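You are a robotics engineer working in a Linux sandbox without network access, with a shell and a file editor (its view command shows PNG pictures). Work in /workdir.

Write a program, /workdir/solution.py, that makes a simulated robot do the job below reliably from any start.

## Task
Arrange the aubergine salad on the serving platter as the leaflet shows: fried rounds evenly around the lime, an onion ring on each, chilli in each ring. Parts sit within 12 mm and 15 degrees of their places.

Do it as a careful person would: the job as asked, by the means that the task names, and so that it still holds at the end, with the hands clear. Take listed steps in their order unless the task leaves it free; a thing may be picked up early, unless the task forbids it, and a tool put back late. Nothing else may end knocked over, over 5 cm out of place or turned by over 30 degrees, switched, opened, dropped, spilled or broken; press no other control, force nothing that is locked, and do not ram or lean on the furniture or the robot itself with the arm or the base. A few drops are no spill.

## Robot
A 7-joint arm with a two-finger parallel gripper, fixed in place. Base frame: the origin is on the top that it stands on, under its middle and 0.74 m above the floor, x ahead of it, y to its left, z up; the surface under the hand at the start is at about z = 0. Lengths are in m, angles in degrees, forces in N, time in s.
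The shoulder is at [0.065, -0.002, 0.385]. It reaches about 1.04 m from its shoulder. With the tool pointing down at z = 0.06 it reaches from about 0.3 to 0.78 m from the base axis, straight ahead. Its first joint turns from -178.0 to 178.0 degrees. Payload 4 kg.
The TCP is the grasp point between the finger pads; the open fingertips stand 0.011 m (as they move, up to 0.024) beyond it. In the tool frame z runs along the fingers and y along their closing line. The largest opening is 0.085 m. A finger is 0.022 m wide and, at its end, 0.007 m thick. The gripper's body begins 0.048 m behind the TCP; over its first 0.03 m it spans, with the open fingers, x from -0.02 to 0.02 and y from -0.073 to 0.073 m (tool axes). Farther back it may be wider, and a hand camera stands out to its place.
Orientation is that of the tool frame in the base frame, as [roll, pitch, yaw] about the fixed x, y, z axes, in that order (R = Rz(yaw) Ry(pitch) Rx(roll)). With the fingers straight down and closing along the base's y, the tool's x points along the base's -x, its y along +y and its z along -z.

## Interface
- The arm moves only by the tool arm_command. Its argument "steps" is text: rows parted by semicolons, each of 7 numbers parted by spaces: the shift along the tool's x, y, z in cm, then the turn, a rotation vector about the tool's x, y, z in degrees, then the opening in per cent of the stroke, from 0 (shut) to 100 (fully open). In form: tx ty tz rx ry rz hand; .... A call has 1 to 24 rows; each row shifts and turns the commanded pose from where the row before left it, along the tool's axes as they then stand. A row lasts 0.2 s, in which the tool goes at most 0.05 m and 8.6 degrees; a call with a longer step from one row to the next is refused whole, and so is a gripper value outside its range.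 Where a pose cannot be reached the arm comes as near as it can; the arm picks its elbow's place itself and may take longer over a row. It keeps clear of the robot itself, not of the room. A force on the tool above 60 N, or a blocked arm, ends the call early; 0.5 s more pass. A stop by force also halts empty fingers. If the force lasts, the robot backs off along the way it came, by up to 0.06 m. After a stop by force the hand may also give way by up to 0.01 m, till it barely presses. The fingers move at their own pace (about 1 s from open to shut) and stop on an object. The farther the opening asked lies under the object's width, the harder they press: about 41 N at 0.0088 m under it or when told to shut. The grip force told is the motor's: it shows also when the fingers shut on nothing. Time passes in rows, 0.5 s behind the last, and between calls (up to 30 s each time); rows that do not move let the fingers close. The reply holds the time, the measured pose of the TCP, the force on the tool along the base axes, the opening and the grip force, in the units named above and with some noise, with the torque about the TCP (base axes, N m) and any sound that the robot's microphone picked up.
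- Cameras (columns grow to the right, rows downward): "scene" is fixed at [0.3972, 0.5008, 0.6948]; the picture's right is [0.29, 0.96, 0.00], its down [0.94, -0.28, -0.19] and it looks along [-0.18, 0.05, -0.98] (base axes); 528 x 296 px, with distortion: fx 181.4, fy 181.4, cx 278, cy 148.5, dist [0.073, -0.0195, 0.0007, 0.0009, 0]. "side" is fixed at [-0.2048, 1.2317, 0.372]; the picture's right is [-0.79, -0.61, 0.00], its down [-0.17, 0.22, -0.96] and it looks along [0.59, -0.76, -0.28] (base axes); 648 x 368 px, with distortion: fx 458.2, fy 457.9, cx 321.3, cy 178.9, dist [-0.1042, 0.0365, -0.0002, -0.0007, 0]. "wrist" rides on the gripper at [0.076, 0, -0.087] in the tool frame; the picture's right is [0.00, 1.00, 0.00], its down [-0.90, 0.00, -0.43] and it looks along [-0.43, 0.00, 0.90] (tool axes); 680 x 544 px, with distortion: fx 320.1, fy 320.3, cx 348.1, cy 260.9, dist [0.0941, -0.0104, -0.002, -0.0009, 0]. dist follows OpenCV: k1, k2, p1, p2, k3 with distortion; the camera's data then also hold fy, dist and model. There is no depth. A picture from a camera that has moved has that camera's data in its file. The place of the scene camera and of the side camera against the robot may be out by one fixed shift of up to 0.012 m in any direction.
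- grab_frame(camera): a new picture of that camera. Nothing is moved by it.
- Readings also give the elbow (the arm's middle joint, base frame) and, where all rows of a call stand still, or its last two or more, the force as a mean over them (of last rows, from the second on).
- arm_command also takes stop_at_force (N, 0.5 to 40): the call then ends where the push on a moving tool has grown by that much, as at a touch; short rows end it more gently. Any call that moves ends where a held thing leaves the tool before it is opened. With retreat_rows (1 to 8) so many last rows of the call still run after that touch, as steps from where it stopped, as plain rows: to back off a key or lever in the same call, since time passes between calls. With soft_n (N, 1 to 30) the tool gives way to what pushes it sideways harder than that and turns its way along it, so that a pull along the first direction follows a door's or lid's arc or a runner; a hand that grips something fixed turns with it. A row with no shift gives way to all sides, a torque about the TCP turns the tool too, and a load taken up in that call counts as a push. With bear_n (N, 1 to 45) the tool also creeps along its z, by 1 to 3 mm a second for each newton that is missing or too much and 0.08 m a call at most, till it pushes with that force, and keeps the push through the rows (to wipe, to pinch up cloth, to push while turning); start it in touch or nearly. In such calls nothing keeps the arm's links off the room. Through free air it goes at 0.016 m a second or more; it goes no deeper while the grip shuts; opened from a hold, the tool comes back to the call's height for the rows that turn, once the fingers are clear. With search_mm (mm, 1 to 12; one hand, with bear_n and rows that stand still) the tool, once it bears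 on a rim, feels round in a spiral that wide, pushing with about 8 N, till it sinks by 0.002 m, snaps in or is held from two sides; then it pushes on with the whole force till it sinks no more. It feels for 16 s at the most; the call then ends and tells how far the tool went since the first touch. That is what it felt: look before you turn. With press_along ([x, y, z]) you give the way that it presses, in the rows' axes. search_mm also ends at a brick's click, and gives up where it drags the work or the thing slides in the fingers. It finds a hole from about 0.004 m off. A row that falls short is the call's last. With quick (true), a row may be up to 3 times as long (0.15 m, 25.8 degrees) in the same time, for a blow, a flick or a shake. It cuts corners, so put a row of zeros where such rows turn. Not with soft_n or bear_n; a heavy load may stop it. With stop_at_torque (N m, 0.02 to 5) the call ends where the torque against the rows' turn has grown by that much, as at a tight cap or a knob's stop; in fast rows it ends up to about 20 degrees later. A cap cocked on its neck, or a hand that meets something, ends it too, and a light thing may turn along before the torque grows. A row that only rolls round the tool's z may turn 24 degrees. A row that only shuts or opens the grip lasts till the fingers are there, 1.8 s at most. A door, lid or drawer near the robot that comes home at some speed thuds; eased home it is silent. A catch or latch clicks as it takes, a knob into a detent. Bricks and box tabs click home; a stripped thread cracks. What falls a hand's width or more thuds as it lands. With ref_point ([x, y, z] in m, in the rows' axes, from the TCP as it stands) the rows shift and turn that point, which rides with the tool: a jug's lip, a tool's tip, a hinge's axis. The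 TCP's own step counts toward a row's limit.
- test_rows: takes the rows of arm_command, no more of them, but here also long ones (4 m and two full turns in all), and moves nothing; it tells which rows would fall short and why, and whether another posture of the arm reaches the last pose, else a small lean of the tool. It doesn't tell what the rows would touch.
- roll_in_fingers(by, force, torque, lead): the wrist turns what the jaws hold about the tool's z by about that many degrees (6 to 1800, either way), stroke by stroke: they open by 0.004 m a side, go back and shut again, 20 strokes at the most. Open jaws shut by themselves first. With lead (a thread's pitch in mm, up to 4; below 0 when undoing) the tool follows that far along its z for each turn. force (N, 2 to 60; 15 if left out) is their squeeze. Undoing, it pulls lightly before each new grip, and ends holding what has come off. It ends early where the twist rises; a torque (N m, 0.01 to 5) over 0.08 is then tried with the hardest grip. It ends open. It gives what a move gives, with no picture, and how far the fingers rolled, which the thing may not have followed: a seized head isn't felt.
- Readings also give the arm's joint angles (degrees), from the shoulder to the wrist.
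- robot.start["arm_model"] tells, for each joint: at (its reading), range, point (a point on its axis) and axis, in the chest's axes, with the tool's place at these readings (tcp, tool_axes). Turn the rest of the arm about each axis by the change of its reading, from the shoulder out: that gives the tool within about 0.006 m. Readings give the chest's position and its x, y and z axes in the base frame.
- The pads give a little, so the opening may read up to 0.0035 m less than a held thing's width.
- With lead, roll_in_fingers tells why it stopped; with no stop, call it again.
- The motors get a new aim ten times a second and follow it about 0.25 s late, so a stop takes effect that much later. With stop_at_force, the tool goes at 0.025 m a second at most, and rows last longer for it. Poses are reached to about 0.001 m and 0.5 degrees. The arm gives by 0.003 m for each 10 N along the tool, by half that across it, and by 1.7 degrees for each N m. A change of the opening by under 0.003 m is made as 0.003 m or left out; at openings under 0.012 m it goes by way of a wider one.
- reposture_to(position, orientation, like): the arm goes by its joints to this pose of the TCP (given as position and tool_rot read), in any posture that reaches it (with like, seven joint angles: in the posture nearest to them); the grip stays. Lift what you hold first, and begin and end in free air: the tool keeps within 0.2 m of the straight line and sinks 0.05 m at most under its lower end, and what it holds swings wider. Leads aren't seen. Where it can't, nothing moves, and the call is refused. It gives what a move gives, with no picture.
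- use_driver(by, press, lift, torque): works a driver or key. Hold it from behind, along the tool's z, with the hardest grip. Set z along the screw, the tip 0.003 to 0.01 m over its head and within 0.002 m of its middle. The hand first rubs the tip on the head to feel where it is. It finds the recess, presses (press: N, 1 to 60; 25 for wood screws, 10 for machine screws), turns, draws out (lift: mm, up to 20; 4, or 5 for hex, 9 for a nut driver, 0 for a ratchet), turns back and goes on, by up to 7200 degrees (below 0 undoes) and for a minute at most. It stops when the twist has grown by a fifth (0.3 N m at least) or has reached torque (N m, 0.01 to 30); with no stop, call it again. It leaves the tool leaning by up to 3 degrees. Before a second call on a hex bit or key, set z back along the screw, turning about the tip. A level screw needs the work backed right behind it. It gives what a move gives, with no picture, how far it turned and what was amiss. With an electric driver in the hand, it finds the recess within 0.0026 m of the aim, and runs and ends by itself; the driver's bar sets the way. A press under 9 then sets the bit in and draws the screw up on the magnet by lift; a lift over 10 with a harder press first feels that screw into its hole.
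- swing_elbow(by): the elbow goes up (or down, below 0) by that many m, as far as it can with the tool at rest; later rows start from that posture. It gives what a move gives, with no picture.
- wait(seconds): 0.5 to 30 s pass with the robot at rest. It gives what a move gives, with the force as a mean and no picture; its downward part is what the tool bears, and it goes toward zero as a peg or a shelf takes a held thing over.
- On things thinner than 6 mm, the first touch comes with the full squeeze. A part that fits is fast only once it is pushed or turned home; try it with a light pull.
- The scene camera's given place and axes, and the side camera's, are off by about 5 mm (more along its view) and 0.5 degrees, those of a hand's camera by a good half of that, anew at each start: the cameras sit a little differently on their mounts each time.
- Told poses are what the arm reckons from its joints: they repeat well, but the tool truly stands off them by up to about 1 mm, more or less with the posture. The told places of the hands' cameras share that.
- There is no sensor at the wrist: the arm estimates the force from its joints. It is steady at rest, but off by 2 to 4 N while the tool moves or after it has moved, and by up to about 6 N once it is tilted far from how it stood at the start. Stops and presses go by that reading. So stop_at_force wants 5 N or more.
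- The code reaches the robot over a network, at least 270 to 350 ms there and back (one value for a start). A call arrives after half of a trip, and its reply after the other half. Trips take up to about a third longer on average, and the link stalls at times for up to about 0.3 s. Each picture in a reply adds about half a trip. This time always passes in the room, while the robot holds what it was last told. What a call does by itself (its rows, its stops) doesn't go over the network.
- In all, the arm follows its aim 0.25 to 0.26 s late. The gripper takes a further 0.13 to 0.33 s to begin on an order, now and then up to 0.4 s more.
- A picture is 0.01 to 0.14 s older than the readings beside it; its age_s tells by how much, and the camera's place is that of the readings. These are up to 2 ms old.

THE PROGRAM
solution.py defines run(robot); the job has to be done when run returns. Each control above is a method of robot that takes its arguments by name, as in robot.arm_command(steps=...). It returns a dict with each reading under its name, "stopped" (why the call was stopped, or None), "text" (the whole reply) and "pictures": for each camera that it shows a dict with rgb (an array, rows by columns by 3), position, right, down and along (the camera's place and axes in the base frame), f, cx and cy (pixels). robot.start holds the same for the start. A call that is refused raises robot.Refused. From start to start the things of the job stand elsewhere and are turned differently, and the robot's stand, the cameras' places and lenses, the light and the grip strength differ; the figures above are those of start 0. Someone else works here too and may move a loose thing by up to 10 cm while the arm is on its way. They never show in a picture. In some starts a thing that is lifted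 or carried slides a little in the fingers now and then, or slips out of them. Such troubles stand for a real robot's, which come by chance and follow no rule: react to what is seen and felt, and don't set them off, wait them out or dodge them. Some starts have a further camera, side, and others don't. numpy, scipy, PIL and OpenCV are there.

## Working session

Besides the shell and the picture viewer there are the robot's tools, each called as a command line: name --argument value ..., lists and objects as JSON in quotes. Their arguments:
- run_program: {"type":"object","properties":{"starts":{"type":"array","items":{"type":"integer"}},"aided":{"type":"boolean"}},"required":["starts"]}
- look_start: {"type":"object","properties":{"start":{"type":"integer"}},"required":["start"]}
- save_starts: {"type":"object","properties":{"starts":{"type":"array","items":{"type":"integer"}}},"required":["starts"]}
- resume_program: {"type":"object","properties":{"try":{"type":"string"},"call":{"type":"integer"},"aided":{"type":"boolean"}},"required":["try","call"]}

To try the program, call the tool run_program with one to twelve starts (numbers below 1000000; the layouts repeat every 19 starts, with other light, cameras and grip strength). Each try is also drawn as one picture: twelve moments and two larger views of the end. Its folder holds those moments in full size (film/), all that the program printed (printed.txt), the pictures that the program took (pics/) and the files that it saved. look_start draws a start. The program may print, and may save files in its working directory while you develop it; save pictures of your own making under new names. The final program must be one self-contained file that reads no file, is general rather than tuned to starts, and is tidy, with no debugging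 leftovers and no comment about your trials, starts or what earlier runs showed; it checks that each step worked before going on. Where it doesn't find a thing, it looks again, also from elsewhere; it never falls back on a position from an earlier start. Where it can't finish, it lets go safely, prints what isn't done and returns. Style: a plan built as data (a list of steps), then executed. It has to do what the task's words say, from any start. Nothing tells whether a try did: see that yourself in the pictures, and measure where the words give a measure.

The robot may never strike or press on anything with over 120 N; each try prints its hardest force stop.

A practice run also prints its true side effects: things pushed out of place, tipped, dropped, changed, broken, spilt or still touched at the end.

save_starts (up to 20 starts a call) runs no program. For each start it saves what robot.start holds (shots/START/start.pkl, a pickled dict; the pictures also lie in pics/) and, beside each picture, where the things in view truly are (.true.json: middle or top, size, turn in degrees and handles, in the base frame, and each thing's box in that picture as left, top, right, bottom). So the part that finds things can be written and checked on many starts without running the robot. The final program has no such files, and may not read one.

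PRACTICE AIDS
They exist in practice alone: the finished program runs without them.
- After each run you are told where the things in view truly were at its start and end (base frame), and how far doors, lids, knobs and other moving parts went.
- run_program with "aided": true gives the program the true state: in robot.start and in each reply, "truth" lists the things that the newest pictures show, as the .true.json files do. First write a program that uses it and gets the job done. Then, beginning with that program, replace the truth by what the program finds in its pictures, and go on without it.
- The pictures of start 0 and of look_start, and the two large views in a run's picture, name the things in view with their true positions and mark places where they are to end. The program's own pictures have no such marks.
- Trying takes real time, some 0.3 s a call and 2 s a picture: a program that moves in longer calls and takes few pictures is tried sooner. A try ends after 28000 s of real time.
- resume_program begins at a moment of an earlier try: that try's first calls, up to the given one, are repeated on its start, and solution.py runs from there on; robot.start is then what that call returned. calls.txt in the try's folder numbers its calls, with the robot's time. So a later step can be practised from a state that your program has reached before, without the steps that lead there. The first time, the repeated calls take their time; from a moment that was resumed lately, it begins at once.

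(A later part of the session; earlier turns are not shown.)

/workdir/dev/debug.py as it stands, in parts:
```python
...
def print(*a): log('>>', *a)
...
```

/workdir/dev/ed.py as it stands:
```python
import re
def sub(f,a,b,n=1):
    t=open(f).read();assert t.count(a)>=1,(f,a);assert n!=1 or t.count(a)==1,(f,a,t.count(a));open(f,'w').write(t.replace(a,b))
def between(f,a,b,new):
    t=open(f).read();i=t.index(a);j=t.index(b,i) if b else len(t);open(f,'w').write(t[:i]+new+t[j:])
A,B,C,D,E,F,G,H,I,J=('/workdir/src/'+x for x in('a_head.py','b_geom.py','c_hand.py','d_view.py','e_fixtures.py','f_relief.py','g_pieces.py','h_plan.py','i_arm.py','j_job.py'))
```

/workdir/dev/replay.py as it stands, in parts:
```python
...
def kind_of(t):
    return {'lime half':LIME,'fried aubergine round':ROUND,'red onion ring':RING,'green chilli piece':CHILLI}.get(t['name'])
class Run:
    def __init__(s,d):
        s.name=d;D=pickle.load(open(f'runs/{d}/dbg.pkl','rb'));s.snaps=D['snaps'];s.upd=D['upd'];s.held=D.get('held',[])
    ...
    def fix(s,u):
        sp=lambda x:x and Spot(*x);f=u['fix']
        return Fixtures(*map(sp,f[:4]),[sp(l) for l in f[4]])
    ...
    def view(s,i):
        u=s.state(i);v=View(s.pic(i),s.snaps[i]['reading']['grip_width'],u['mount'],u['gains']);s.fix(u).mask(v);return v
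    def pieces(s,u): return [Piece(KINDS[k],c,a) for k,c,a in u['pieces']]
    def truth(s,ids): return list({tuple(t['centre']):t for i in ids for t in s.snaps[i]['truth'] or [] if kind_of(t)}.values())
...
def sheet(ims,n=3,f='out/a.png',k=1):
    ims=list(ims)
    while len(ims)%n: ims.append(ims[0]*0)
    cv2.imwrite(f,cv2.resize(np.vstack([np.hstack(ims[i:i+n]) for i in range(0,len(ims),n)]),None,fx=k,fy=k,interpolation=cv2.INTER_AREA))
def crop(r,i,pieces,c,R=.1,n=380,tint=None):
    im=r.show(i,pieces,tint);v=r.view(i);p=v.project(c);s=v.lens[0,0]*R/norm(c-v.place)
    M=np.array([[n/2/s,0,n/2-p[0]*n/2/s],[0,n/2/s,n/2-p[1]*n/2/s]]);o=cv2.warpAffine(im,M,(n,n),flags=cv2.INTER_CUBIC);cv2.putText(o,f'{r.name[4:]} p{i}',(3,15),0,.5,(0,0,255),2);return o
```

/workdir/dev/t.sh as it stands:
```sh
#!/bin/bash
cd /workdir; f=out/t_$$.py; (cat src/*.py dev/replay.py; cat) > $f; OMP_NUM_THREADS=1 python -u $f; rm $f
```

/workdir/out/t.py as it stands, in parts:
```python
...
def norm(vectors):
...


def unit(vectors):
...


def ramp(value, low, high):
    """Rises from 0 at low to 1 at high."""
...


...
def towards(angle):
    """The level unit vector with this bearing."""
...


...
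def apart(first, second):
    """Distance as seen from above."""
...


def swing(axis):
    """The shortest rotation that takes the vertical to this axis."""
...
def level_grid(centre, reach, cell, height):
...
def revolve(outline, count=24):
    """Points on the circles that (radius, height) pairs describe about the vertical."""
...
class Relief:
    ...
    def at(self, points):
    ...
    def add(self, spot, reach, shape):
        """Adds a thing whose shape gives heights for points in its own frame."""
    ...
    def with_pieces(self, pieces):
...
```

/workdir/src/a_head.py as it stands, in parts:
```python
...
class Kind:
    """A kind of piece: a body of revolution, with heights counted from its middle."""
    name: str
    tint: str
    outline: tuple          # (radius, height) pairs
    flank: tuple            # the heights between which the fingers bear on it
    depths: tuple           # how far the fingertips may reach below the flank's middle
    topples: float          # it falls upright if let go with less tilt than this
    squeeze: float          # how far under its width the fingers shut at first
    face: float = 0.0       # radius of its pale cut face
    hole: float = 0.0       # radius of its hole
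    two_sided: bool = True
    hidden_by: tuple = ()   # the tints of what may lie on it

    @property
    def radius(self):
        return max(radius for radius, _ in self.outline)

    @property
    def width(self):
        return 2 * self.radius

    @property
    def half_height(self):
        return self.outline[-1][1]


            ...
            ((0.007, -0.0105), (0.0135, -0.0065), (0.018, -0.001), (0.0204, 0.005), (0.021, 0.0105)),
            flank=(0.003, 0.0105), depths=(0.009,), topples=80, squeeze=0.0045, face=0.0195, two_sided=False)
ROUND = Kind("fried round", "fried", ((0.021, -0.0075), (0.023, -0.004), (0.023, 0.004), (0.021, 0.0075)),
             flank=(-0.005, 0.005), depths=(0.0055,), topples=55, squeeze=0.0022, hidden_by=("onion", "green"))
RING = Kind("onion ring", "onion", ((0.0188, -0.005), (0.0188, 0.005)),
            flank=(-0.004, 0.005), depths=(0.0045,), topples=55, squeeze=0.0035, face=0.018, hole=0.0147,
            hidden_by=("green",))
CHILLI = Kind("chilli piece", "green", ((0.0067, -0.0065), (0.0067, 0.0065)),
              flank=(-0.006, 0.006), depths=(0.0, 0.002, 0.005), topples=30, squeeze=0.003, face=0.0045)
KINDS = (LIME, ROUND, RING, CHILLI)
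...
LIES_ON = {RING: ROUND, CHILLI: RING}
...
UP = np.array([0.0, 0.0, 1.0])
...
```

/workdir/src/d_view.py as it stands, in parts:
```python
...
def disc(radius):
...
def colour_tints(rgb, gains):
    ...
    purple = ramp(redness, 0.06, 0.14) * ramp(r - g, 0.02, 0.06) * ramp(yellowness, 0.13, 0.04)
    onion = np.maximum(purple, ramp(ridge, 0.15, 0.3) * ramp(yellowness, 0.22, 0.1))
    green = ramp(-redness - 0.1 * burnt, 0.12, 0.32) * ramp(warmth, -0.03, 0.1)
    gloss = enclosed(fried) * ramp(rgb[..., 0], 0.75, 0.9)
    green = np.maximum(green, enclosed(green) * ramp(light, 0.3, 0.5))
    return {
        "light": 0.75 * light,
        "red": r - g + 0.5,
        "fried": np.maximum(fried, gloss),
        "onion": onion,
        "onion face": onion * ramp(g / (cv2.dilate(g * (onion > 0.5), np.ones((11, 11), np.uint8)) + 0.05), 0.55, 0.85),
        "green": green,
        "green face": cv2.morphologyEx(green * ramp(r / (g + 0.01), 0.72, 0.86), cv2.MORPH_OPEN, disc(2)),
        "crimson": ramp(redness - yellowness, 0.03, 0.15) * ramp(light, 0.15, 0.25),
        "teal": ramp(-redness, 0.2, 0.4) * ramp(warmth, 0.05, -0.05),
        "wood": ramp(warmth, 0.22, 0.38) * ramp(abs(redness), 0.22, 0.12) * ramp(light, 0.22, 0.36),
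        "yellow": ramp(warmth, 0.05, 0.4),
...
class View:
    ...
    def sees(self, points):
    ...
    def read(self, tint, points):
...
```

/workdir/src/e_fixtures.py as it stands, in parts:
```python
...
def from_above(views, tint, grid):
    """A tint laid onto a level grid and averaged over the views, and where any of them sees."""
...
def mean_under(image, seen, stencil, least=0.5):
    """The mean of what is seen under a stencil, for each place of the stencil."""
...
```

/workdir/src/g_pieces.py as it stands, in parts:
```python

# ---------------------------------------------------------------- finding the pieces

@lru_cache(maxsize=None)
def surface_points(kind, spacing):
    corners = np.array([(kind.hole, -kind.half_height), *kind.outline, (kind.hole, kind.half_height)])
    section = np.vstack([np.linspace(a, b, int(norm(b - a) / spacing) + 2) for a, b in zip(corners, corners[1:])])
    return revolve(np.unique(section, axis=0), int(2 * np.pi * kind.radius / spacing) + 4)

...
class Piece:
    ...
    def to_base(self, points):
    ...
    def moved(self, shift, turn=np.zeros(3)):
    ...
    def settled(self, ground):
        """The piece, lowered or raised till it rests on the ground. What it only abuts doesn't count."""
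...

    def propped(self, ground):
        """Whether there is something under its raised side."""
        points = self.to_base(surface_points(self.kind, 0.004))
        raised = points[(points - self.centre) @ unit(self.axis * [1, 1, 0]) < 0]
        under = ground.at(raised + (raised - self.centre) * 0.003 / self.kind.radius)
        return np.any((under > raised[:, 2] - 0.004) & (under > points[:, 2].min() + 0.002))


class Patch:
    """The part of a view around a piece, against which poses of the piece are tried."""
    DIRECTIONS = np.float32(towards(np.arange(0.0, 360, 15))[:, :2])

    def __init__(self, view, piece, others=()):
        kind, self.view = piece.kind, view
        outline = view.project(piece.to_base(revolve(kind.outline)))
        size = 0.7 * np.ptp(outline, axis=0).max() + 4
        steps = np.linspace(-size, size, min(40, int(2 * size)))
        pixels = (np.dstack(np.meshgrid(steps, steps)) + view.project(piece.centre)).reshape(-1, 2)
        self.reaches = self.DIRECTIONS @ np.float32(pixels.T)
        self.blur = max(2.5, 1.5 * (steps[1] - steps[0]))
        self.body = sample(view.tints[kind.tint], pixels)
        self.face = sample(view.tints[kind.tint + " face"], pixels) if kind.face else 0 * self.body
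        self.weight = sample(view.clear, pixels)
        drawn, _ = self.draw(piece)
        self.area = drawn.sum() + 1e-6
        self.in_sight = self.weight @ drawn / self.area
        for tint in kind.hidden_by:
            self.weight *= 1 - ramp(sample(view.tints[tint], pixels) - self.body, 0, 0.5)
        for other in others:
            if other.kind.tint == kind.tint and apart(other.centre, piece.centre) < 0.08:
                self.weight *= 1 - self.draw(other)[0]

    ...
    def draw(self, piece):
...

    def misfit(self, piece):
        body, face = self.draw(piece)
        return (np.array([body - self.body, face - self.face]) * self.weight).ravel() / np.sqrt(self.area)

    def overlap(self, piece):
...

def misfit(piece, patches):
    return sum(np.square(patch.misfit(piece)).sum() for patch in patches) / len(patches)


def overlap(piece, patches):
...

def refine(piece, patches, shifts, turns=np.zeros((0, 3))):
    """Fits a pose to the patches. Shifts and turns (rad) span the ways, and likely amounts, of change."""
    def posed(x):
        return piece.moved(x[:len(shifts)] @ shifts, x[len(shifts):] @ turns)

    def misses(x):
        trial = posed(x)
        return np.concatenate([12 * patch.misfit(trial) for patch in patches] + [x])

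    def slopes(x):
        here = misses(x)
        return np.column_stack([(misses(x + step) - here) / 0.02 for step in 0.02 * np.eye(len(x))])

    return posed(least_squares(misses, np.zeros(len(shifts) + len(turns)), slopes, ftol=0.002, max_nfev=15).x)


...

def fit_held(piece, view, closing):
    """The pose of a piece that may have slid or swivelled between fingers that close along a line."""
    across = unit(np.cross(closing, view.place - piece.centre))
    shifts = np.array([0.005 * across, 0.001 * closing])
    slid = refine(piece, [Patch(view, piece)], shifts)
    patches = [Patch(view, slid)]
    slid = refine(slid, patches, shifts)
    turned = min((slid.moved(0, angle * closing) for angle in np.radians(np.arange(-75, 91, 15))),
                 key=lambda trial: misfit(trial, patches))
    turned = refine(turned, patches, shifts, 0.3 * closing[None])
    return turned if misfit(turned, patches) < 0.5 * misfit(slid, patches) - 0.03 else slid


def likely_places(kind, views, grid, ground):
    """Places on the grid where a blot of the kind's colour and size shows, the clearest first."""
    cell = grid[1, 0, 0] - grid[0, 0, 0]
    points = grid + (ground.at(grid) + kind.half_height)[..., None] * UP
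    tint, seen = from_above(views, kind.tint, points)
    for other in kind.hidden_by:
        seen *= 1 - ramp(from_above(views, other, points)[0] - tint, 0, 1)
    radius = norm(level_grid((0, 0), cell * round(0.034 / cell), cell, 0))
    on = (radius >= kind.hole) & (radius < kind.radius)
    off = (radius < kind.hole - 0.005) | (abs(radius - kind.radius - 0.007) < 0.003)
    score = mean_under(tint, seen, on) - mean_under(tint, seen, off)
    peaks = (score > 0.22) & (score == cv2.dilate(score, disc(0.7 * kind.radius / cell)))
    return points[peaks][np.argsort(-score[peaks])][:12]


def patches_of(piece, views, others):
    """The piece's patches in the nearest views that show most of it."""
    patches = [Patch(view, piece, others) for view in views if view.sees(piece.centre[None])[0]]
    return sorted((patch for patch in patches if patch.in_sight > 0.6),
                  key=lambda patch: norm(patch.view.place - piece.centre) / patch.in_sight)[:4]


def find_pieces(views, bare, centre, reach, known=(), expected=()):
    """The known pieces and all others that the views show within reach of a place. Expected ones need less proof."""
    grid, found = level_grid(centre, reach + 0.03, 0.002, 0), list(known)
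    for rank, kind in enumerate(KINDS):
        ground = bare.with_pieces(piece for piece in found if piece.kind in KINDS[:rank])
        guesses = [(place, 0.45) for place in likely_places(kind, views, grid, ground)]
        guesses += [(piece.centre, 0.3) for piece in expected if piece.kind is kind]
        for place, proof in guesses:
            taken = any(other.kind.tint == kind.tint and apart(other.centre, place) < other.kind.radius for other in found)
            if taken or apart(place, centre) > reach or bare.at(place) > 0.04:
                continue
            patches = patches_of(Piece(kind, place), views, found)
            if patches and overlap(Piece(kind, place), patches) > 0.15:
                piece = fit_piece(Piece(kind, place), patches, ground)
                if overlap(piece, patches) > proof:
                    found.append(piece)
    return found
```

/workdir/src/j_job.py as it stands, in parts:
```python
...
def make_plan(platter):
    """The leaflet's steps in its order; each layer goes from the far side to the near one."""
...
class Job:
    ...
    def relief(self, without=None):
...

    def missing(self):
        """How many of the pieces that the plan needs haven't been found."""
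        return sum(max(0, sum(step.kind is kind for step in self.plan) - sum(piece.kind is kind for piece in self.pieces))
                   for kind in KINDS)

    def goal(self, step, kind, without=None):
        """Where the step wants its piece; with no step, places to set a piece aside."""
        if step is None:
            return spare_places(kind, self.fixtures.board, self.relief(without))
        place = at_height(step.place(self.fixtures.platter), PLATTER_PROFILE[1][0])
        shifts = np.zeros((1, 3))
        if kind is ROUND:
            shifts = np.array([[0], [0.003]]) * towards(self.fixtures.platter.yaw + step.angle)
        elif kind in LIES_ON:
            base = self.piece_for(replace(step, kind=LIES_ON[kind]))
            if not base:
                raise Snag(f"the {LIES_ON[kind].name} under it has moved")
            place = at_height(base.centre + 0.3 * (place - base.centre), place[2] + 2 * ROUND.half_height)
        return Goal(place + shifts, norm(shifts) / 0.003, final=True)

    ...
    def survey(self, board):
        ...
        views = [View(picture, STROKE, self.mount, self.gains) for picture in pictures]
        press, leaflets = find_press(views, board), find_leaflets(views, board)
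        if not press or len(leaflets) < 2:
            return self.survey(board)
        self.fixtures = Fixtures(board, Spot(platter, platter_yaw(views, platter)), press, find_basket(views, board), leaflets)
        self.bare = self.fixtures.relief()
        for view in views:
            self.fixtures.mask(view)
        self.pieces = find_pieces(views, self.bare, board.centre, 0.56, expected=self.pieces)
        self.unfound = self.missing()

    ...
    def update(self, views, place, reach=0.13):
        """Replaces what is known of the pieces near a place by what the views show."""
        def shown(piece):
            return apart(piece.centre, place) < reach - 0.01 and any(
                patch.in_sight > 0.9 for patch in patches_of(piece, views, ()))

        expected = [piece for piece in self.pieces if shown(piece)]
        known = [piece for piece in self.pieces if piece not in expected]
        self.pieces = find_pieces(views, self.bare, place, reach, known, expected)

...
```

View /workdir/out/a.png

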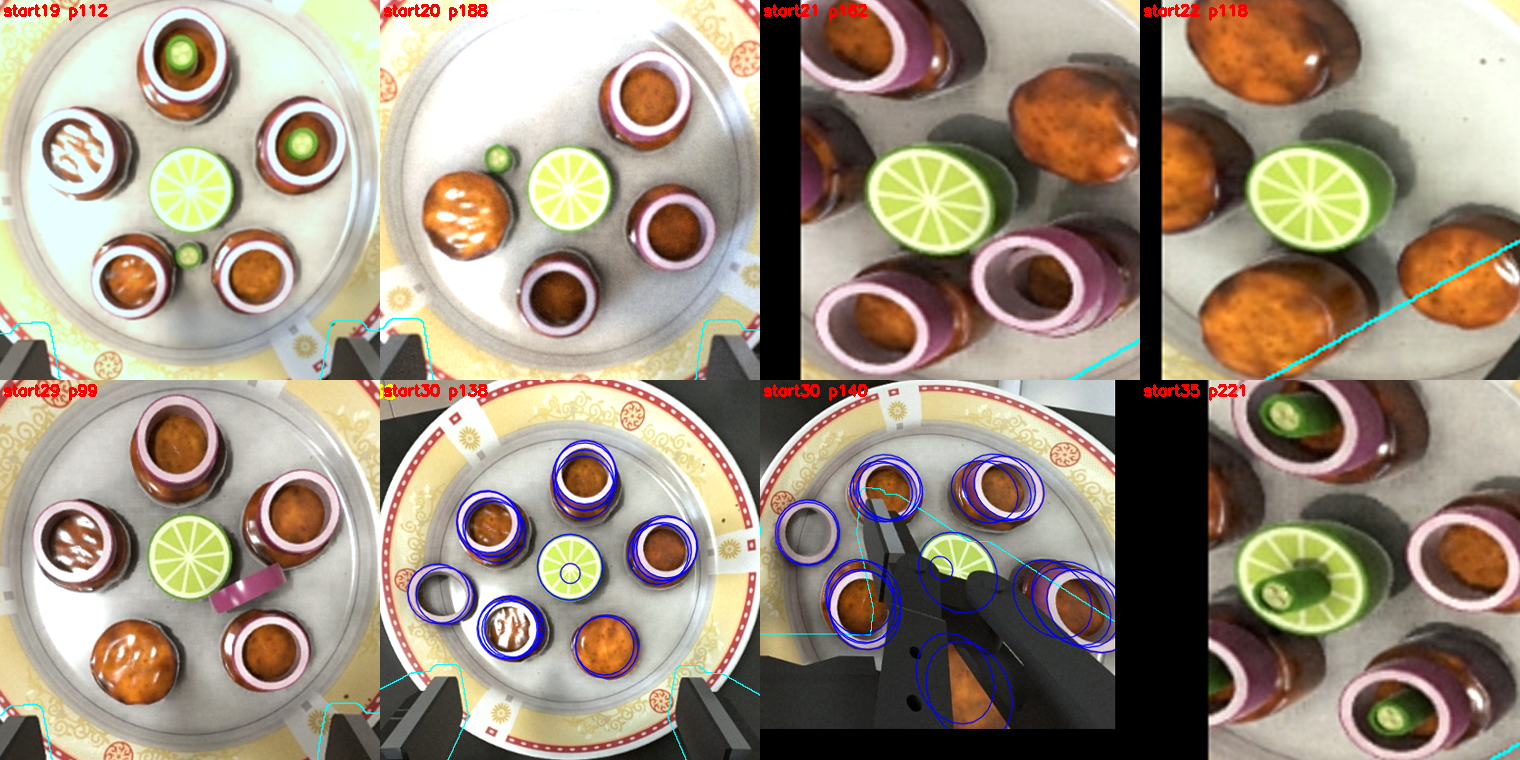

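```bash
cd /workdir && cat > dev/bench.py <<'P'
def compare(found,T,place,reach,views):
    """errors of a fit against the truth"""
    out=[];used=set();E=[]
    for p in found:
        if apart(p.centre,place)>reach-.015 or not any(q.in_sight>.9 for q in patches_of(p,views,())):continue
        c=[(norm(p.centre-t['centre']),i) for i,t in enumerate(T) if kind_of(t) is p.kind and i not in used]
        d,i=min(c) if c else (1,0)
        if d>.02:
            if p.kind is not CHILLI or len(T)<14: out.append(f'EXTRA {p.kind.name[:5]} t{p.tilt:.0f}')
            continue
        used.add(i);tt=T[i]['tilt'];tt=min(tt,180-tt) if p.kind.two_sided else tt;E.append(d)
        if d>.0055 or abs(tt-p.tilt)>11 or abs(p.centre[2]-T[i]['centre'][2])>.0035: out.append(f"{p.kind.name[:5]} d{d*1000:.0f} dz{(p.centre[2]-T[i]['centre'][2])*1000:.0f} t{p.tilt:.0f}/{tt}")
    for i,t in enumerate(T):
        q=Piece(kind_of(t),np.array(t['centre']))
        if i not in used and apart(q.centre,place)<reach-.025 and sum(x.in_sight>.97 for x in patches_of(q,views,()))>1: out.append(f"MISS {q.kind.name[:5]} z{t['centre'][2]*1000:.0f} t{t['tilt']}")
    return out,E
def odd(T,F):
    o=[]
    for t in T:
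        k=kind_of(t);z=t['centre'][2]-k.half_height
        if 5<t['tilt']<175 or min(abs(z-h) for h in ((0,.006,.012)+((.021,) if k in LIES_ON else ())))>.0015:o.append((k.name,*np.round(t['centre'],2)))
    return o
def cases(runs,per=3,every=9):
    for d in runs:
        r=Run(d);seen={}
        for n,u in enumerate(r.upd):
            if u['reach']>.2 or n==0:continue
            T=r.truth(u['views']);o=odd([t for t in T if apart(np.array(t['centre']),u['place'])<.1],None)
            if any(seen.get(k,0)<per for k in o) or (n%every==0 and n<70):
                for k in o:seen[k]=seen.get(k,0)+1
                yield r,n,u,T
P
cat > dev/bench1.py <<'P'
runs=os.environ['RUNS'].split();N=0;B=0;EE=[];line={}
for r,n,u,T in cases(runs):
    views=[r.view(i) for i in u['views']]
    j=Job(type('R',(),dict(start={}))());j.fixtures=r.fix(u);j.bare=j.fixtures.relief();j.plan=make_plan(j.fixtures.platter)
    j.pieces=r.pieces(u)
    if not os.environ.get('OLD'):
        j.unfound=1;j.update(views,u['place'])
    out,E=compare(j.pieces,T,u['place'],u['reach'],views);EE+=E;N+=1;B+=bool(out)
    if out:line.setdefault(r.name,[]).append(f'u{n} '+','.join(out))
for k,v in line.items():print(k,'; '.join(v))
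print('cases',N,'bad',B,'mean',np.round(np.mean(EE)*1000,2),'cpu',round(time.process_time()))
P
cat > dev/bench.sh <<'P'
#!/bin/bash
cd /workdir
cat dev/bench.py dev/bench1.py | RUNS="017_start19 017_start20 017_start21 017_start22 016_start18 016_start36 016_start9" dev/t.sh > out/b1.txt 2>&1 &
cat dev/bench.py dev/bench1.py | RUNS="017_start26 017_start29 017_start30 017_start35 016_start24 016_start14" dev/t.sh > out/b2.txt 2>&1; wait; cat out/b1.txt out/b2.txt
P
chmod +x dev/bench.sh; OLD=1 dev/bench.sh
```

```text
017_start19 u12 fried d8 dz8 t0/33; u13 fried d5 dz-4 t37/33; u14 fried d8 dz8 t0/33
017_start20 u7 MISS fried z7 t0
017_start21 u13 fried d10 dz-9 t0/27; u14 fried d10 dz-9 t0/27; u15 fried d10 dz-9 t0/27; u28 MISS onion z36 t0; u29 MISS onion z36 t0; u31 MISS onion z36 t0
017_start22 u9 chill d3 dz2 t69/90; u11 fried d5 dz5 t21/5; u12 MISS fried z28 t0; u13 MISS fried z28 t0; u15 MISS fried z28 t0
016_start36 u36 MISS chill z7 t90
cases 74 bad 16 mean 1.63 cpu 18
017_start26 u28 fried d7 dz1 t0/0,fried d6 dz1 t0/0; u30 fried d6 dz1 t0/0; u34 fried d6 dz1 t0/0
017_start29 u12 lime  d6 dz-3 t0/28,fried d12 dz12 t0/28; u13 lime  d4 dz-3 t0/28,fried d12 dz12 t0/28; u14 lime  d4 dz-3 t0/28,fried d12 dz12 t0/28; u18 lime  d6 dz-3 t0/27,fried d12 dz12 t0/27; u34 fried d8 dz2 t0/0,MISS onion z24 t90; u35 MISS onion z24 t90; u37 MISS onion z24 t90
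017_start30 u53 onion d7 dz6 t0/20; u54 onion d6 dz6 t0/20; u56 onion d7 dz6 t0/17; u63 onion d6 dz6 t0/15; u65 onion d7 dz6 t0/14; u66 onion d6 dz6 t0/14
017_start35 u12 fried d7 dz1 t0/0; u28 lime  d11 dz10 t82/0; u33 MISS chill z34 t0; u34 MISS chill z34 t0; u36 MISS chill z34 t0; u45 MISS chill z34 t0
016_start24 u17 chill d3 dz2 t61/90; u19 chill d2 dz1 t63/90
cases 74 bad 24 mean 1.88 cpu 19
```

```bash
cd /workdir && dev/t.sh <<'P'
ims=[];t=[]
for s,n in((19,12),(21,13),(29,12),(35,28),(26,28)):
    r=Run(f'017_start{s}');u=r.upd[n];i=u['views'][0]
    ims.append(crop(r,i,r.pieces(u),r.fix(u).platter.centre+.02*UP,.09,300))
    t.append(crop(r,i,[],r.fix(u).platter.centre+.02*UP,.09,300,('onion','green face','fried')))
sheet(ims+t,5)
P
```

```text
(no output)
```

View /workdir/out/a.png

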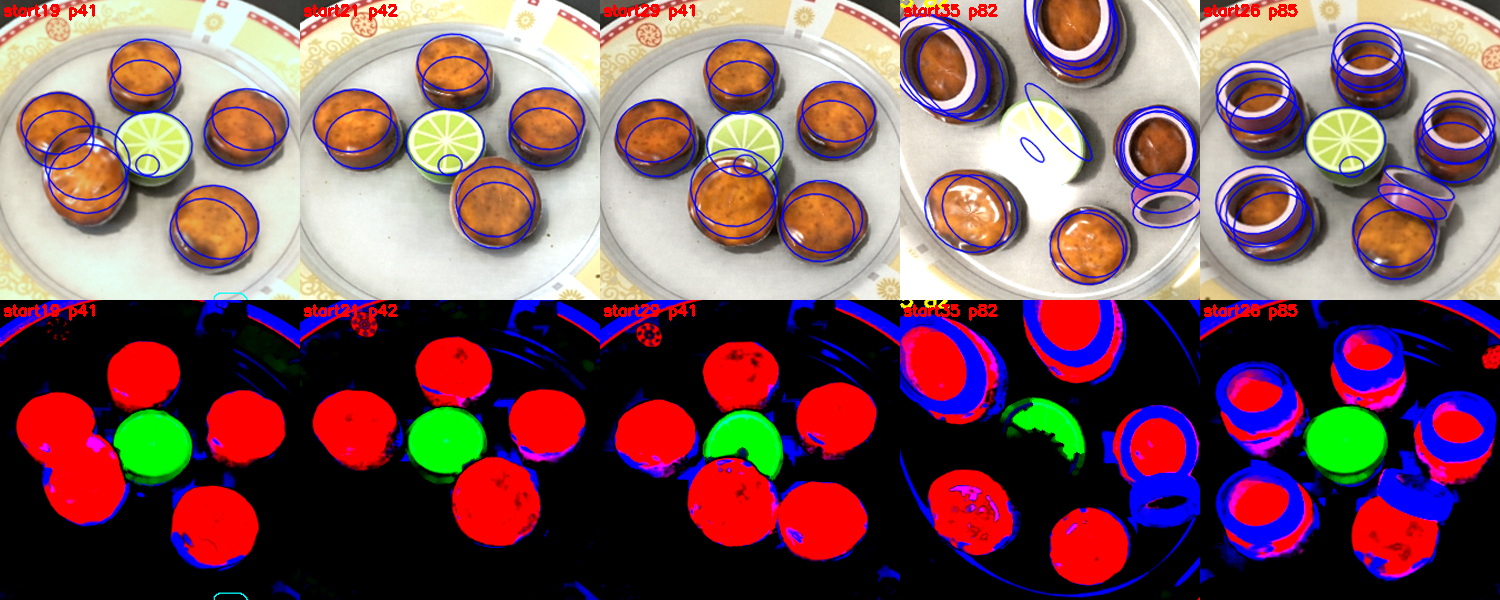

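```bash
cd /workdir && python - <<'P'
exec(open('/workdir/dev/ed.py').read())
sub(A,'''    hidden_by: tuple = ()   # the tints of what may lie on it
''','''    hidden_by: tuple = ()   # the tints of what may hide it
    count: int = 5
''')
sub(A,"face=0.0195, two_sided=False)",'face=0.0195, two_sided=False,\n            hidden_by=("fried", "onion", "glare"), count=1)')
sub(D,'''        "fried": np''','''        "glare": ramp(rgb.min(-1), 0.85, 0.95),
        "fried": np''')
sub(G,'''    def propped(self''','''    def steady(self, ground):
        """Whether it rests on the ground all round its middle."""
        points = self.to_base(surface_points(self.kind, 0.004))
        gaps = points[:, 2] - ground.at(points + (self.centre - points) * 0.003 / self.kind.radius)
        bearing_points = points[gaps < gaps.min() + 0.002] - self.centre
        return abs(gaps.min()) < 0.003 and (bearing_points[:, :2] @ DIRECTIONS.T).max(0).min() > 0

    def propped(self''')
sub(G,'''    DIRECTIONS = np.float32(towards(np.arange(0.0, 360, 15))[:, :2])
''','')
sub(G,"self.DIRECTIONS","DIRECTIONS",2)
sub(G,'''finding the pieces

''','''finding the pieces

DIRECTIONS = np.float32(towards(np.arange(0.0, 360, 15))[:, :2])
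SIDEWAYS = 0.01 * np.eye(3)[:2]


''')
sub(G,"def __init__(self, view, piece, others=()):","def __init__(self, view, piece, others=(), spread=0.7):")
sub(G,"size = 0.7 * np.ptp","size = spread * np.ptp")
sub(G,"min(40, int(2 * size))","int(min(58 * spread, 2 * size))")
sub(G,'''    def misfit(self, piece):
        body, face = self.draw(piece)
''','''    def misfit(self, piece, upper=None):
        """Pixel by pixel, how the picture differs from the piece, or from it with another one on top."""
        body, face = self.draw(piece)
        if upper:
            upper_body, upper_face = self.draw(upper)
            body, face = np.maximum(body, upper_body), face * (1 - upper_body) + upper_face
''')
sub(G,'''def misfit(piece, patches):
    return sum(np.square(patch.misfit(piece)).sum()''','''def misfit(piece, patches, upper=None):
    return sum(np.square(patch.misfit(piece, upper)).sum()''')
between(G,"def refine(","def fit_held",'''def best_posed(posed, size, patches):
    """The pieces posed(x) that fit the patches best, for a small vector x of this size."""
    def misses(x):
        trial = posed(x)
        return np.concatenate([12 * patch.misfit(*trial) for patch in patches] + [x])

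    def slopes(x):
        here = misses(x)
        return np.column_stack([(misses(x + step) - here) / 0.02 for step in 0.02 * np.eye(size)])

    return posed(least_squares(misses, np.zeros(size), slopes, ftol=0.002, max_nfev=15).x)


def refine(piece, patches, shifts, turns=np.zeros((0, 3))):
    """Fits a pose to the patches. Shifts and turns (rad) span the ways, and likely amounts, of change."""
    count = len(shifts)
    return best_posed(lambda x: [piece.moved(x[:count] @ shifts, x[count:] @ turns)], count + len(turns), patches)[0]


def fit_piece(piece, patches, ground):
    """The pose that explains the patches best: level, unless it can't lie so or a tilted one does clearly better."""
    kind = piece.kind
    level = refine(refine(piece, patches, SIDEWAYS).settled(ground), patches, SIDEWAYS)
    uneven = np.ptp(ground.at(level.centre + revolve([(kind.radius + 0.004, 0), (kind.radius / 2, 0)]))) > 0.003
    tilts = (20, 40, 65, 90) if uneven else (90,)
    if not kind.two_sided:
        tilts = (20, 50, 90, 170)
    sight = unit(sum(unit(patch.view.place - level.centre) for patch in patches))
    trials = []
    for tilt, way in product(np.radians(tilts), np.arange(0.0, 360, 30)):
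        trial = level.moved(0, tilt * towards(way))
        trials.append(trial.moved(sight * (trial.settled(ground).centre - level.centre)[2] / sight[2]))
    fits = []
    for trial in sorted(trials, key=lambda trial: misfit(trial, patches))[:len(tilts)]:
        turns = swing(trial.axis).apply(np.eye(3)[:2]) if len(tilts) > 1 else UP[None]
        fits.append(refine(trial, patches, np.diag([0.01, 0.01, 0.003 if uneven else 0.001]), 0.3 * turns))
    tilted = min(fits, key=lambda fit: misfit(fit, patches))
    doubt = 0 if tilted.tilt > 80 or tilted.propped(ground) else 0.08
    telling = kind.width * np.sin(np.radians(min(tilted.tilt, 90))) > 0.007
    share = 0.7 if level.steady(ground) else 1.1
    return tilted if telling and misfit(tilted, patches) + doubt < share * misfit(level, patches) else level


def fit_stack(kind, seen, patches):
    """Tries a seen piece as two, the upper one of this kind. Gives the share of the misfit that remains, and both."""
    def stacked(offset, axis):
        lower = seen.moved(-offset / 2 * (kind is seen.kind))
        return lower, Piece(kind, lower.centre + offset + (seen.kind.half_height + kind.half_height) * UP, axis)

    def pair_misfit(pair):
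        return misfit(pair[0], patches, pair[1])

    def refined(lower, upper):
        return best_posed(lambda x: (lower.moved(x[:2] @ SIDEWAYS), upper.moved(x[2:4] @ SIDEWAYS, x[4] * UP)), 5, patches)

    offsets = level_grid((0, 0), 0.018, 0.006, 0).reshape(-1, 3)
    axes = [UP, *towards(np.arange(0.0, 180, 45))] if kind is CHILLI else [UP]
    trials = sorted((stacked(offset, axis) for offset, axis in product(offsets, axes)), key=pair_misfit)
    pair = min((refined(*trial) for trial in trials[:4]), key=pair_misfit)
    return pair_misfit(pair) / misfit(seen, patches), pair


''')
between(G,"def likely_places",None,'''def likely_places(kind, views, grid, ground):
    """Places on the grid where a blot of the kind's colour and size shows, the clearest first."""
    cell = grid[1, 0, 0] - grid[0, 0, 0]
    points = grid + (ground.at(grid) + kind.half_height)[..., None] * UP
    tint, seen = from_above(views, kind.tint, points)
    for other in kind.hidden_by:
        seen *= 1 - ramp(from_above(views, other, points)[0] - tint, 0, 1)
    radius = norm(level_grid((0, 0), cell * round(0.034 / cell), cell, 0))
    on = (radius >= kind.hole) & (radius < kind.radius)
    off = (radius < kind.hole - 0.005) | (abs(radius - kind.radius - 0.007) < 0.003)
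    score = mean_under(tint, seen, on) - mean_under(tint, seen, off)
    peaks = (score > 0.22) & (score == cv2.dilate(score, disc(0.7 * kind.radius / cell)))
    return points[peaks][np.argsort(-score[peaks])][:12]


def patches_of(piece, views, others, spread=0.7):
    """The piece's patches in the nearest views that show most of it."""
    patches = [Patch(view, piece, others, spread) for view in views if view.sees(piece.centre[None])[0]]
    return sorted((patch for patch in patches if patch.in_sight > 0.6),
                  key=lambda patch: norm(patch.view.place - piece.centre) / patch.in_sight)[:4]


@dataclass
class Search:
    """A search of some views for the pieces within reach of a place, which adds to those already found."""
    views: list
    bare: Relief
    centre: np.ndarray
    reach: float
    found: list

    def run(self, expected):
        """Gives all pieces. Expected ones need less proof; if one is short, it may lie on its like or stand on edge."""
        grid = level_grid(self.centre, self.reach + 0.03, 0.002, 0)
        for rank, kind in enumerate(KINDS):
            ground = self.bare.with_pieces(piece for piece in self.found if piece.kind in KINDS[:rank])
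            self.try_places(kind, likely_places(kind, self.views, grid, ground), ground, 0.45)
            self.try_places(kind, [piece.centre for piece in expected if piece.kind is kind], ground, 0.3)
            if kind in missing_kinds(self.found):
                self.try_stacks(kind)
            if kind in missing_kinds(self.found) and kind.radius > 2 * kind.half_height:
                edge = replace(kind, outline=((kind.half_height, kind.radius),), hole=0)
                self.try_places(kind, likely_places(edge, self.views, grid, self.bare), ground, 0.55)
        return self.found

    def try_places(self, kind, places, ground, proof):
        for place in places:
            taken = any(other.kind.tint == kind.tint and apart(other.centre, place) < other.kind.radius
                        for other in self.found)
            if taken or apart(place, self.centre) > self.reach or self.bare.at(place) > 0.04:
                continue
            patches = patches_of(Piece(kind, place), self.views, self.found)
            if patches and overlap(Piece(kind, place), patches) > 0.12:
                piece = fit_piece(Piece(kind, place), patches, ground)
                if overlap(piece, patches) > proof:
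                    self.found.append(piece)

    def try_stacks(self, kind):
        fits = [(0.6, self.found)]
        for seen in self.found:
            if seen.kind.tint == kind.tint and seen.kind is not CHILLI and apart(seen.centre, self.centre) < self.reach:
                others = [piece for piece in self.found if piece is not seen]
                patches = patches_of(seen, self.views, others, spread=1.0)
                if len(patches) > 1:
                    share, pair = fit_stack(kind, seen, patches)
                    fits.append((share, others + list(pair)))
        self.found = min(fits, key=lambda fit: fit[0])[1]


def missing_kinds(pieces):
    """A kind for each piece that the salad needs and that isn't among these."""
    return [kind for kind in KINDS for _ in range(kind.count - sum(piece.kind is kind for piece in pieces))]
''')
between(J,"    def missing(self)","    def goal(","")
sub(J,"self.missing()","len(missing_kinds(self.pieces))",2)
sub(J,"find_pieces(views, self.bare, board.centre, 0.56, expected=self.pieces)","Search(views, self.bare, board.centre, 0.56, []).run(self.pieces)")
sub(J,"find_pieces(views, self.bare, place, reach, known, expected)","Search(views, self.bare, place, reach, known).run(expected)")
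P
dev/bench.sh
```

```text
017_start19 u12 fried d3 dz2 t18/0; u13 fried d3 dz2 t21/0; u14 fried d3 dz3 t16/0; u18 fried d3 dz2 t21/0; u28 fried d4 dz4 t37/0,onion d15 dz14 t0/0; u30 fried d7 dz6 t36/0,onion d17 dz16 t0/0; u54 fried d19 dz18 t33/0,onion d8 dz7 t14/0,EXTRA lime  t0,chill d7 dz7 t0/0; u60 fried d17 dz17 t38/0,EXTRA lime  t0,chill d7 dz7 t0/0; u62 EXTRA fried t62,EXTRA lime  t0,chill d7 dz7 t0/0; u63 EXTRA lime  t87,EXTRA fried t0,EXTRA onion t0,EXTRA lime  t0,chill d7 dz7 t0/0,MISS chill z27 t0,MISS fried z13 t0,MISS onion z26 t0,MISS fried z13 t0,MISS onion z26 t0; u64 EXTRA lime  t170,fried d18 dz18 t38/0,MISS chill z33 t180
017_start20 u7 fried d4 dz4 t0/24,MISS fried z7 t0; u9 fried d4 dz4 t19/0; u18 fried d5 dz5 t20/0; u24 fried d6 dz5 t26/0,onion d19 dz13 t0/0; u25 fried d5 dz5 t22/0,onion d12 dz12 t0/0; u36 fried d5 dz5 t22/0,onion d12 dz11 t0/0; u45 fried d5 dz5 t22/0,onion d12 dz12 t0/0; u63 EXTRA lime  t101,EXTRA fried t47,MISS chill z27 t0
017_start21 u13 fried d10 dz-9 t0/27; u14 fried d10 dz-9 t0/27; u15 fried d10 dz-9 t0/27; u18 fried d3 dz3 t20/0; u28 fried d5 dz5 t28/0,onion d1 dz-0 t12/0,onion d15 dz13 t0/0,MISS onion z26 t0; u29 fried d5 dz5 t29/0,fried d5 dz5 t35/0,onion d14 dz14 t0/0,onion d16 dz16 t0/0; u31 fried d6 dz5 t32/0,onion d16 dz15 t0/0
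017_start22 u9 fried d11 dz11 t38/5,chill d4 dz3 t72/90; u11 fried d4 dz4 t20/5; u13 fried d3 dz3 t19/0; u15 fried d4 dz4 t19/0
016_start18 u9 fried d4 dz4 t20/0; u27 fried d5 dz5 t25/0,onion d13 dz12 t0/0
016_start36 u36 MISS chill z7 t90
016_start9 u18 fried d4 dz4 t26/0,fried d6 dz6 t38/0,onion d17 dz16 t0/0,onion d12 dz12 t0/0
cases 74 bad 34 mean 2.55 cpu 188
017_start26 u28 fried d7 dz1 t0/0,fried d6 dz1 t0/0; u29 fried d5 dz5 t25/0,fried d5 dz5 t28/0,onion d12 dz12 t0/0,onion d14 dz14 t0/0; u30 fried d6 dz1 t0/0,fried d6 dz1 t0/0; u31 fried d6 dz1 t0/0; u32 fried d5 dz5 t26/0,fried d5 dz5 t28/0,onion d14 dz14 t0/0,onion d13 dz12 t0/0; u33 fried d6 dz6 t33/0,onion d16 dz16 t0/0; u34 fried d6 dz1 t0/0,fried d6 dz1 t0/0; u35 fried d5 dz5 t27/0,onion d14 dz13 t0/0; u45 EXTRA lime  t101,fried d5 dz5 t28/0,onion d14 dz13 t0/0,MISS onion z26 t0,MISS chill z27 t0,MISS fried z13 t0; u54 EXTRA lime  t0,fried d5 dz5 t28/0,EXTRA fried t0,onion d13 dz13 t0/0,onion d14 dz14 t12/0,MISS fried z13 t0; u63 EXTRA lime  t95,fried d4 dz4 t31/0,onion d13 dz13 t0/0,chill d8 dz8 t0/0,MISS onion z26 t0,MISS chill z27 t0,MISS fried z13 t0
017_start29 u12 lime  d4 dz-3 t0/28,fried d5 dz4 t49/28; u13 lime  d4 dz-3 t0/28,fried d5 dz5 t47/28; u14 lime  d4 dz-3 t0/28,fried d5 dz5 t47/28; u18 lime  d4 dz-3 t0/27,fried d6 dz5 t46/27; u34 fried d8 dz2 t0/0,MISS onion z24 t90; u35 MISS onion z24 t90
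017_start30 u18 fried d5 dz5 t20/0,fried d5 dz4 t21/0; u53 fried d5 dz5 t24/0,onion d13 dz12 t0/0; u55 fried d5 dz5 t27/0,onion d15 dz13 t0/0; u56 fried d5 dz5 t23/0,onion d13 dz12 t0/0; u64 fried d5 dz5 t30/0,onion d16 dz14 t0/0; u65 fried d5 dz5 t24/0,onion d13 dz12 t0/0; u66 fried d5 dz5 t31/0,onion d16 dz15 t0/0
017_start35 u10 fried d2 dz-0 t25/11; u18 fried d4 dz4 t18/0; u26 fried d4 dz4 t19/0; u27 fried d5 dz5 t25/0,onion d13 dz12 t0/0; u33 fried d4 dz4 t25/0,onion d12 dz12 t0/0; u34 fried d5 dz5 t25/0,fried d5 dz5 t28/0,onion d14 dz13 t0/0,onion d13 dz13 t0/0,MISS chill z34 t0; u36 fried d5 dz5 t26/0,onion d14 dz13 t0/0,MISS chill z34 t0; u45 EXTRA lime  t94,EXTRA fried t34,EXTRA fried t70,EXTRA lime  t0,chill d7 dz7 t0/0,MISS fried z13 t0,MISS chill z27 t0,MISS onion z26 t0,MISS chill z34 t0,MISS fried z13 t0,MISS onion z26 t0
016_start24 u17 chill d5 dz4 t79/90; u18 fried d4 dz4 t27/0,fried d5 dz5 t37/0,fried d5 dz5 t26/0,onion d16 dz16 t0/0,onion d12 dz12 t0/0,onion d14 dz13 t0/0; u19 chill d2 dz1 t63/90; u27 EXTRA lime  t88,fried d5 dz5 t35/0,fried d5 dz5 t23/0,onion d16 dz15 t0/0,onion d13 dz12 t0/0,MISS onion z26 t0,MISS chill z27 t0,MISS fried z13 t0
016_start14 u18 fried d5 dz5 t34/0,onion d16 dz15 t0/0
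cases 74 bad 37 mean 2.68 cpu 243
```

```bash
cd /workdir && python - <<'P'
exec(open('/workdir/dev/ed.py').read())
sub(A,'hidden_by=("fried", "onion", "glare")','hidden_by=("glare",)')
sub(G,"(under > points[:, 2].min() + 0.002))","(under > ground.at(points[points[:, 2].argmin()]) + 0.003))")
sub(G,"0.003 if uneven else 0.001","0.001")
sub('/workdir/dev/bench1.py',"print(k,'; '.join(v))","print(k[4:],'; '.join(v)[:330])")
P
dev/bench.sh
```

```text
start19 u13 fried d5 dz-4 t37/33
start20 u7 fried d4 dz4 t21/24,MISS fried z7 t0
start21 u13 fried d10 dz-9 t0/27; u14 fried d10 dz-9 t0/27; u15 fried d10 dz-9 t0/27
start22 u9 fried d11 dz10 t37/5
start36 u11 fried d6 dz-6 t0/16; u36 MISS chill z7 t90
cases 74 bad 8 mean 1.62 cpu 111
start26 u28 fried d7 dz1 t0/0,fried d6 dz1 t0/0; u30 fried d6 dz1 t0/0,fried d6 dz1 t0/0; u31 fried d6 dz1 t0/0; u34 fried d6 dz1 t0/0,fried d6 dz1 t0/0
start29 u12 lime  d6 dz-3 t0/28,fried d6 dz6 t47/28; u13 lime  d4 dz-3 t0/28,fried d4 dz4 t46/28; u14 lime  d4 dz-3 t0/28,fried d5 dz5 t47/28; u18 lime  d6 dz-3 t0/27,fried d6 dz6 t47/27; u34 fried d8 dz2 t0/0,MISS onion z24 t90; u35 MISS onion z24 t90; u37 MISS onion z24 t90
start35 u12 fried d7 dz1 t0/0,fried d4 dz4 t21/11; u34 MISS chill z34 t0; u36 MISS chill z34 t0; u45 MISS chill z34 t0
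start24 u19 chill d2 dz1 t63/90
cases 74 bad 16 mean 1.76 cpu 146
```

```bash
cd /workdir && cat > dev/st.py <<'P'
S={}
for r,n,u,T in cases(os.environ['RUNS'].split(),4,7):
    views=[r.view(i) for i in u['views']];P=r.pieces(u)
    for kind in (ROUND,RING,CHILLI):
        c=[p for p in P if p.kind.tint==kind.tint and p.kind is not CHILLI and apart(p.centre,u['place'])<.12]
        tr=lambda p:sum(kind_of(t).tint==kind.tint and apart(np.array(t['centre']),p.centre)<.02 for t in T)>1
        for p in sorted(c,key=lambda p:-tr(p))[:2]:
            pa=patches_of(p,views,[q for q in P if q is not p],1.)
            if len(pa)>1:
                sh,pair=fit_stack(kind,p,pa);m=misfit(p,pa)
                e=[round(1000*min(norm(q.centre-t['centre']) for t in T if kind_of(t) is q.kind)) for q in pair]+[round(pair[1].tilt)] if tr(p) else ''
                S.setdefault((kind.name,tr(p)),[]).append((round(float(sh),2),round(float(m*(1-sh)),3),f'{r.name[9:]}u{n}{e}'))
for k,v in sorted(S.items()):print(k,len(v),*sorted(v)[:5])
P
cat dev/bench.py dev/st.py | RUNS="017_start21 017_start22 016_start18 017_start19" dev/t.sh > out/b1.txt & cat dev/bench.py dev/st.py | RUNS="017_start35 017_start26 016_start24" dev/t.sh; wait; cat out/b1.txt
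dev/t.sh <<'P'
r=Run('017_start29')
for n in (34,35,37):
    u=r.upd[n];views=[r.view(i) for i in u['views']];P=r.pieces(u);bare=r.fix(u).relief();c=np.array([.855,.336,.024]);ground=bare.with_pieces(p for p in P if p.kind in KINDS[:2])
    kind=RING;edge=replace(kind,outline=((kind.half_height,kind.radius),),hole=0)
    L=likely_places(edge,views,level_grid(u['place'],.16,.002,0),bare);print(np.round(apart(L,c)*1000))
    pa=patches_of(Piece(RING,c),views,P);f=fit_piece(Piece(RING,c),pa,ground);print(overlap(Piece(RING,c),pa),f.centre-c,f.tilt,overlap(f,pa),max(overlap(Piece(RING,c,a),pa) for a in towards(np.arange(0.,180,10))))
P
```

```text
[132. 149.  90. 101. 147. 119. 118. 135.  61. 150. 106. 150.]
0.31491796868537186 [0. 0. 0.] 88.32910640065307 0.5146356440620915 0.4567453907271707
[126. 136.  88.  86.  59. 160. 140.  34. 133.  14.  42.  38.]
0.25742605296565096 [0. 0. 0.] 87.84489646336598 0.5259136123502718 0.49353542968190234
[126. 137.  86.  59.  86. 134. 140.  35.  14.  93.  30.  42.]
0.2571321989672055 [-0.  0.  0.] 87.2462582295443 0.5246072493100233 0.49766678737470005Traceback (most recent call last):
  File "/workdir/out/t_6260.py", line 1718, in <module>
    for p in sorted(c,key=lambda p:-tr(p))[:2]:
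             ~~~~~~^^^^^^^^^^^^^^^^^^^^^^^
  File "/workdir/out/t_6260.py", line 1718, in <lambda>
    for p in sorted(c,key=lambda p:-tr(p))[:2]:
                                   ^^^^^^
TypeError: The numpy boolean negative, the `-` operator, is not supported, use the `~` operator or the logical_not function instead.
Traceback (most recent call last):
  File "/workdir/out/t_6262.py", line 1718, in <module>
    for p in sorted(c,key=lambda p:-tr(p))[:2]:
             ~~~~~~^^^^^^^^^^^^^^^^^^^^^^^
  File "/workdir/out/t_6262.py", line 1718, in <lambda>
    for p in sorted(c,key=lambda p:-tr(p))[:2]:
                                   ^^^^^^
TypeError: The numpy boolean negative, the `-` operator, is not supported, use the `~` operator or the logical_not function instead.
```

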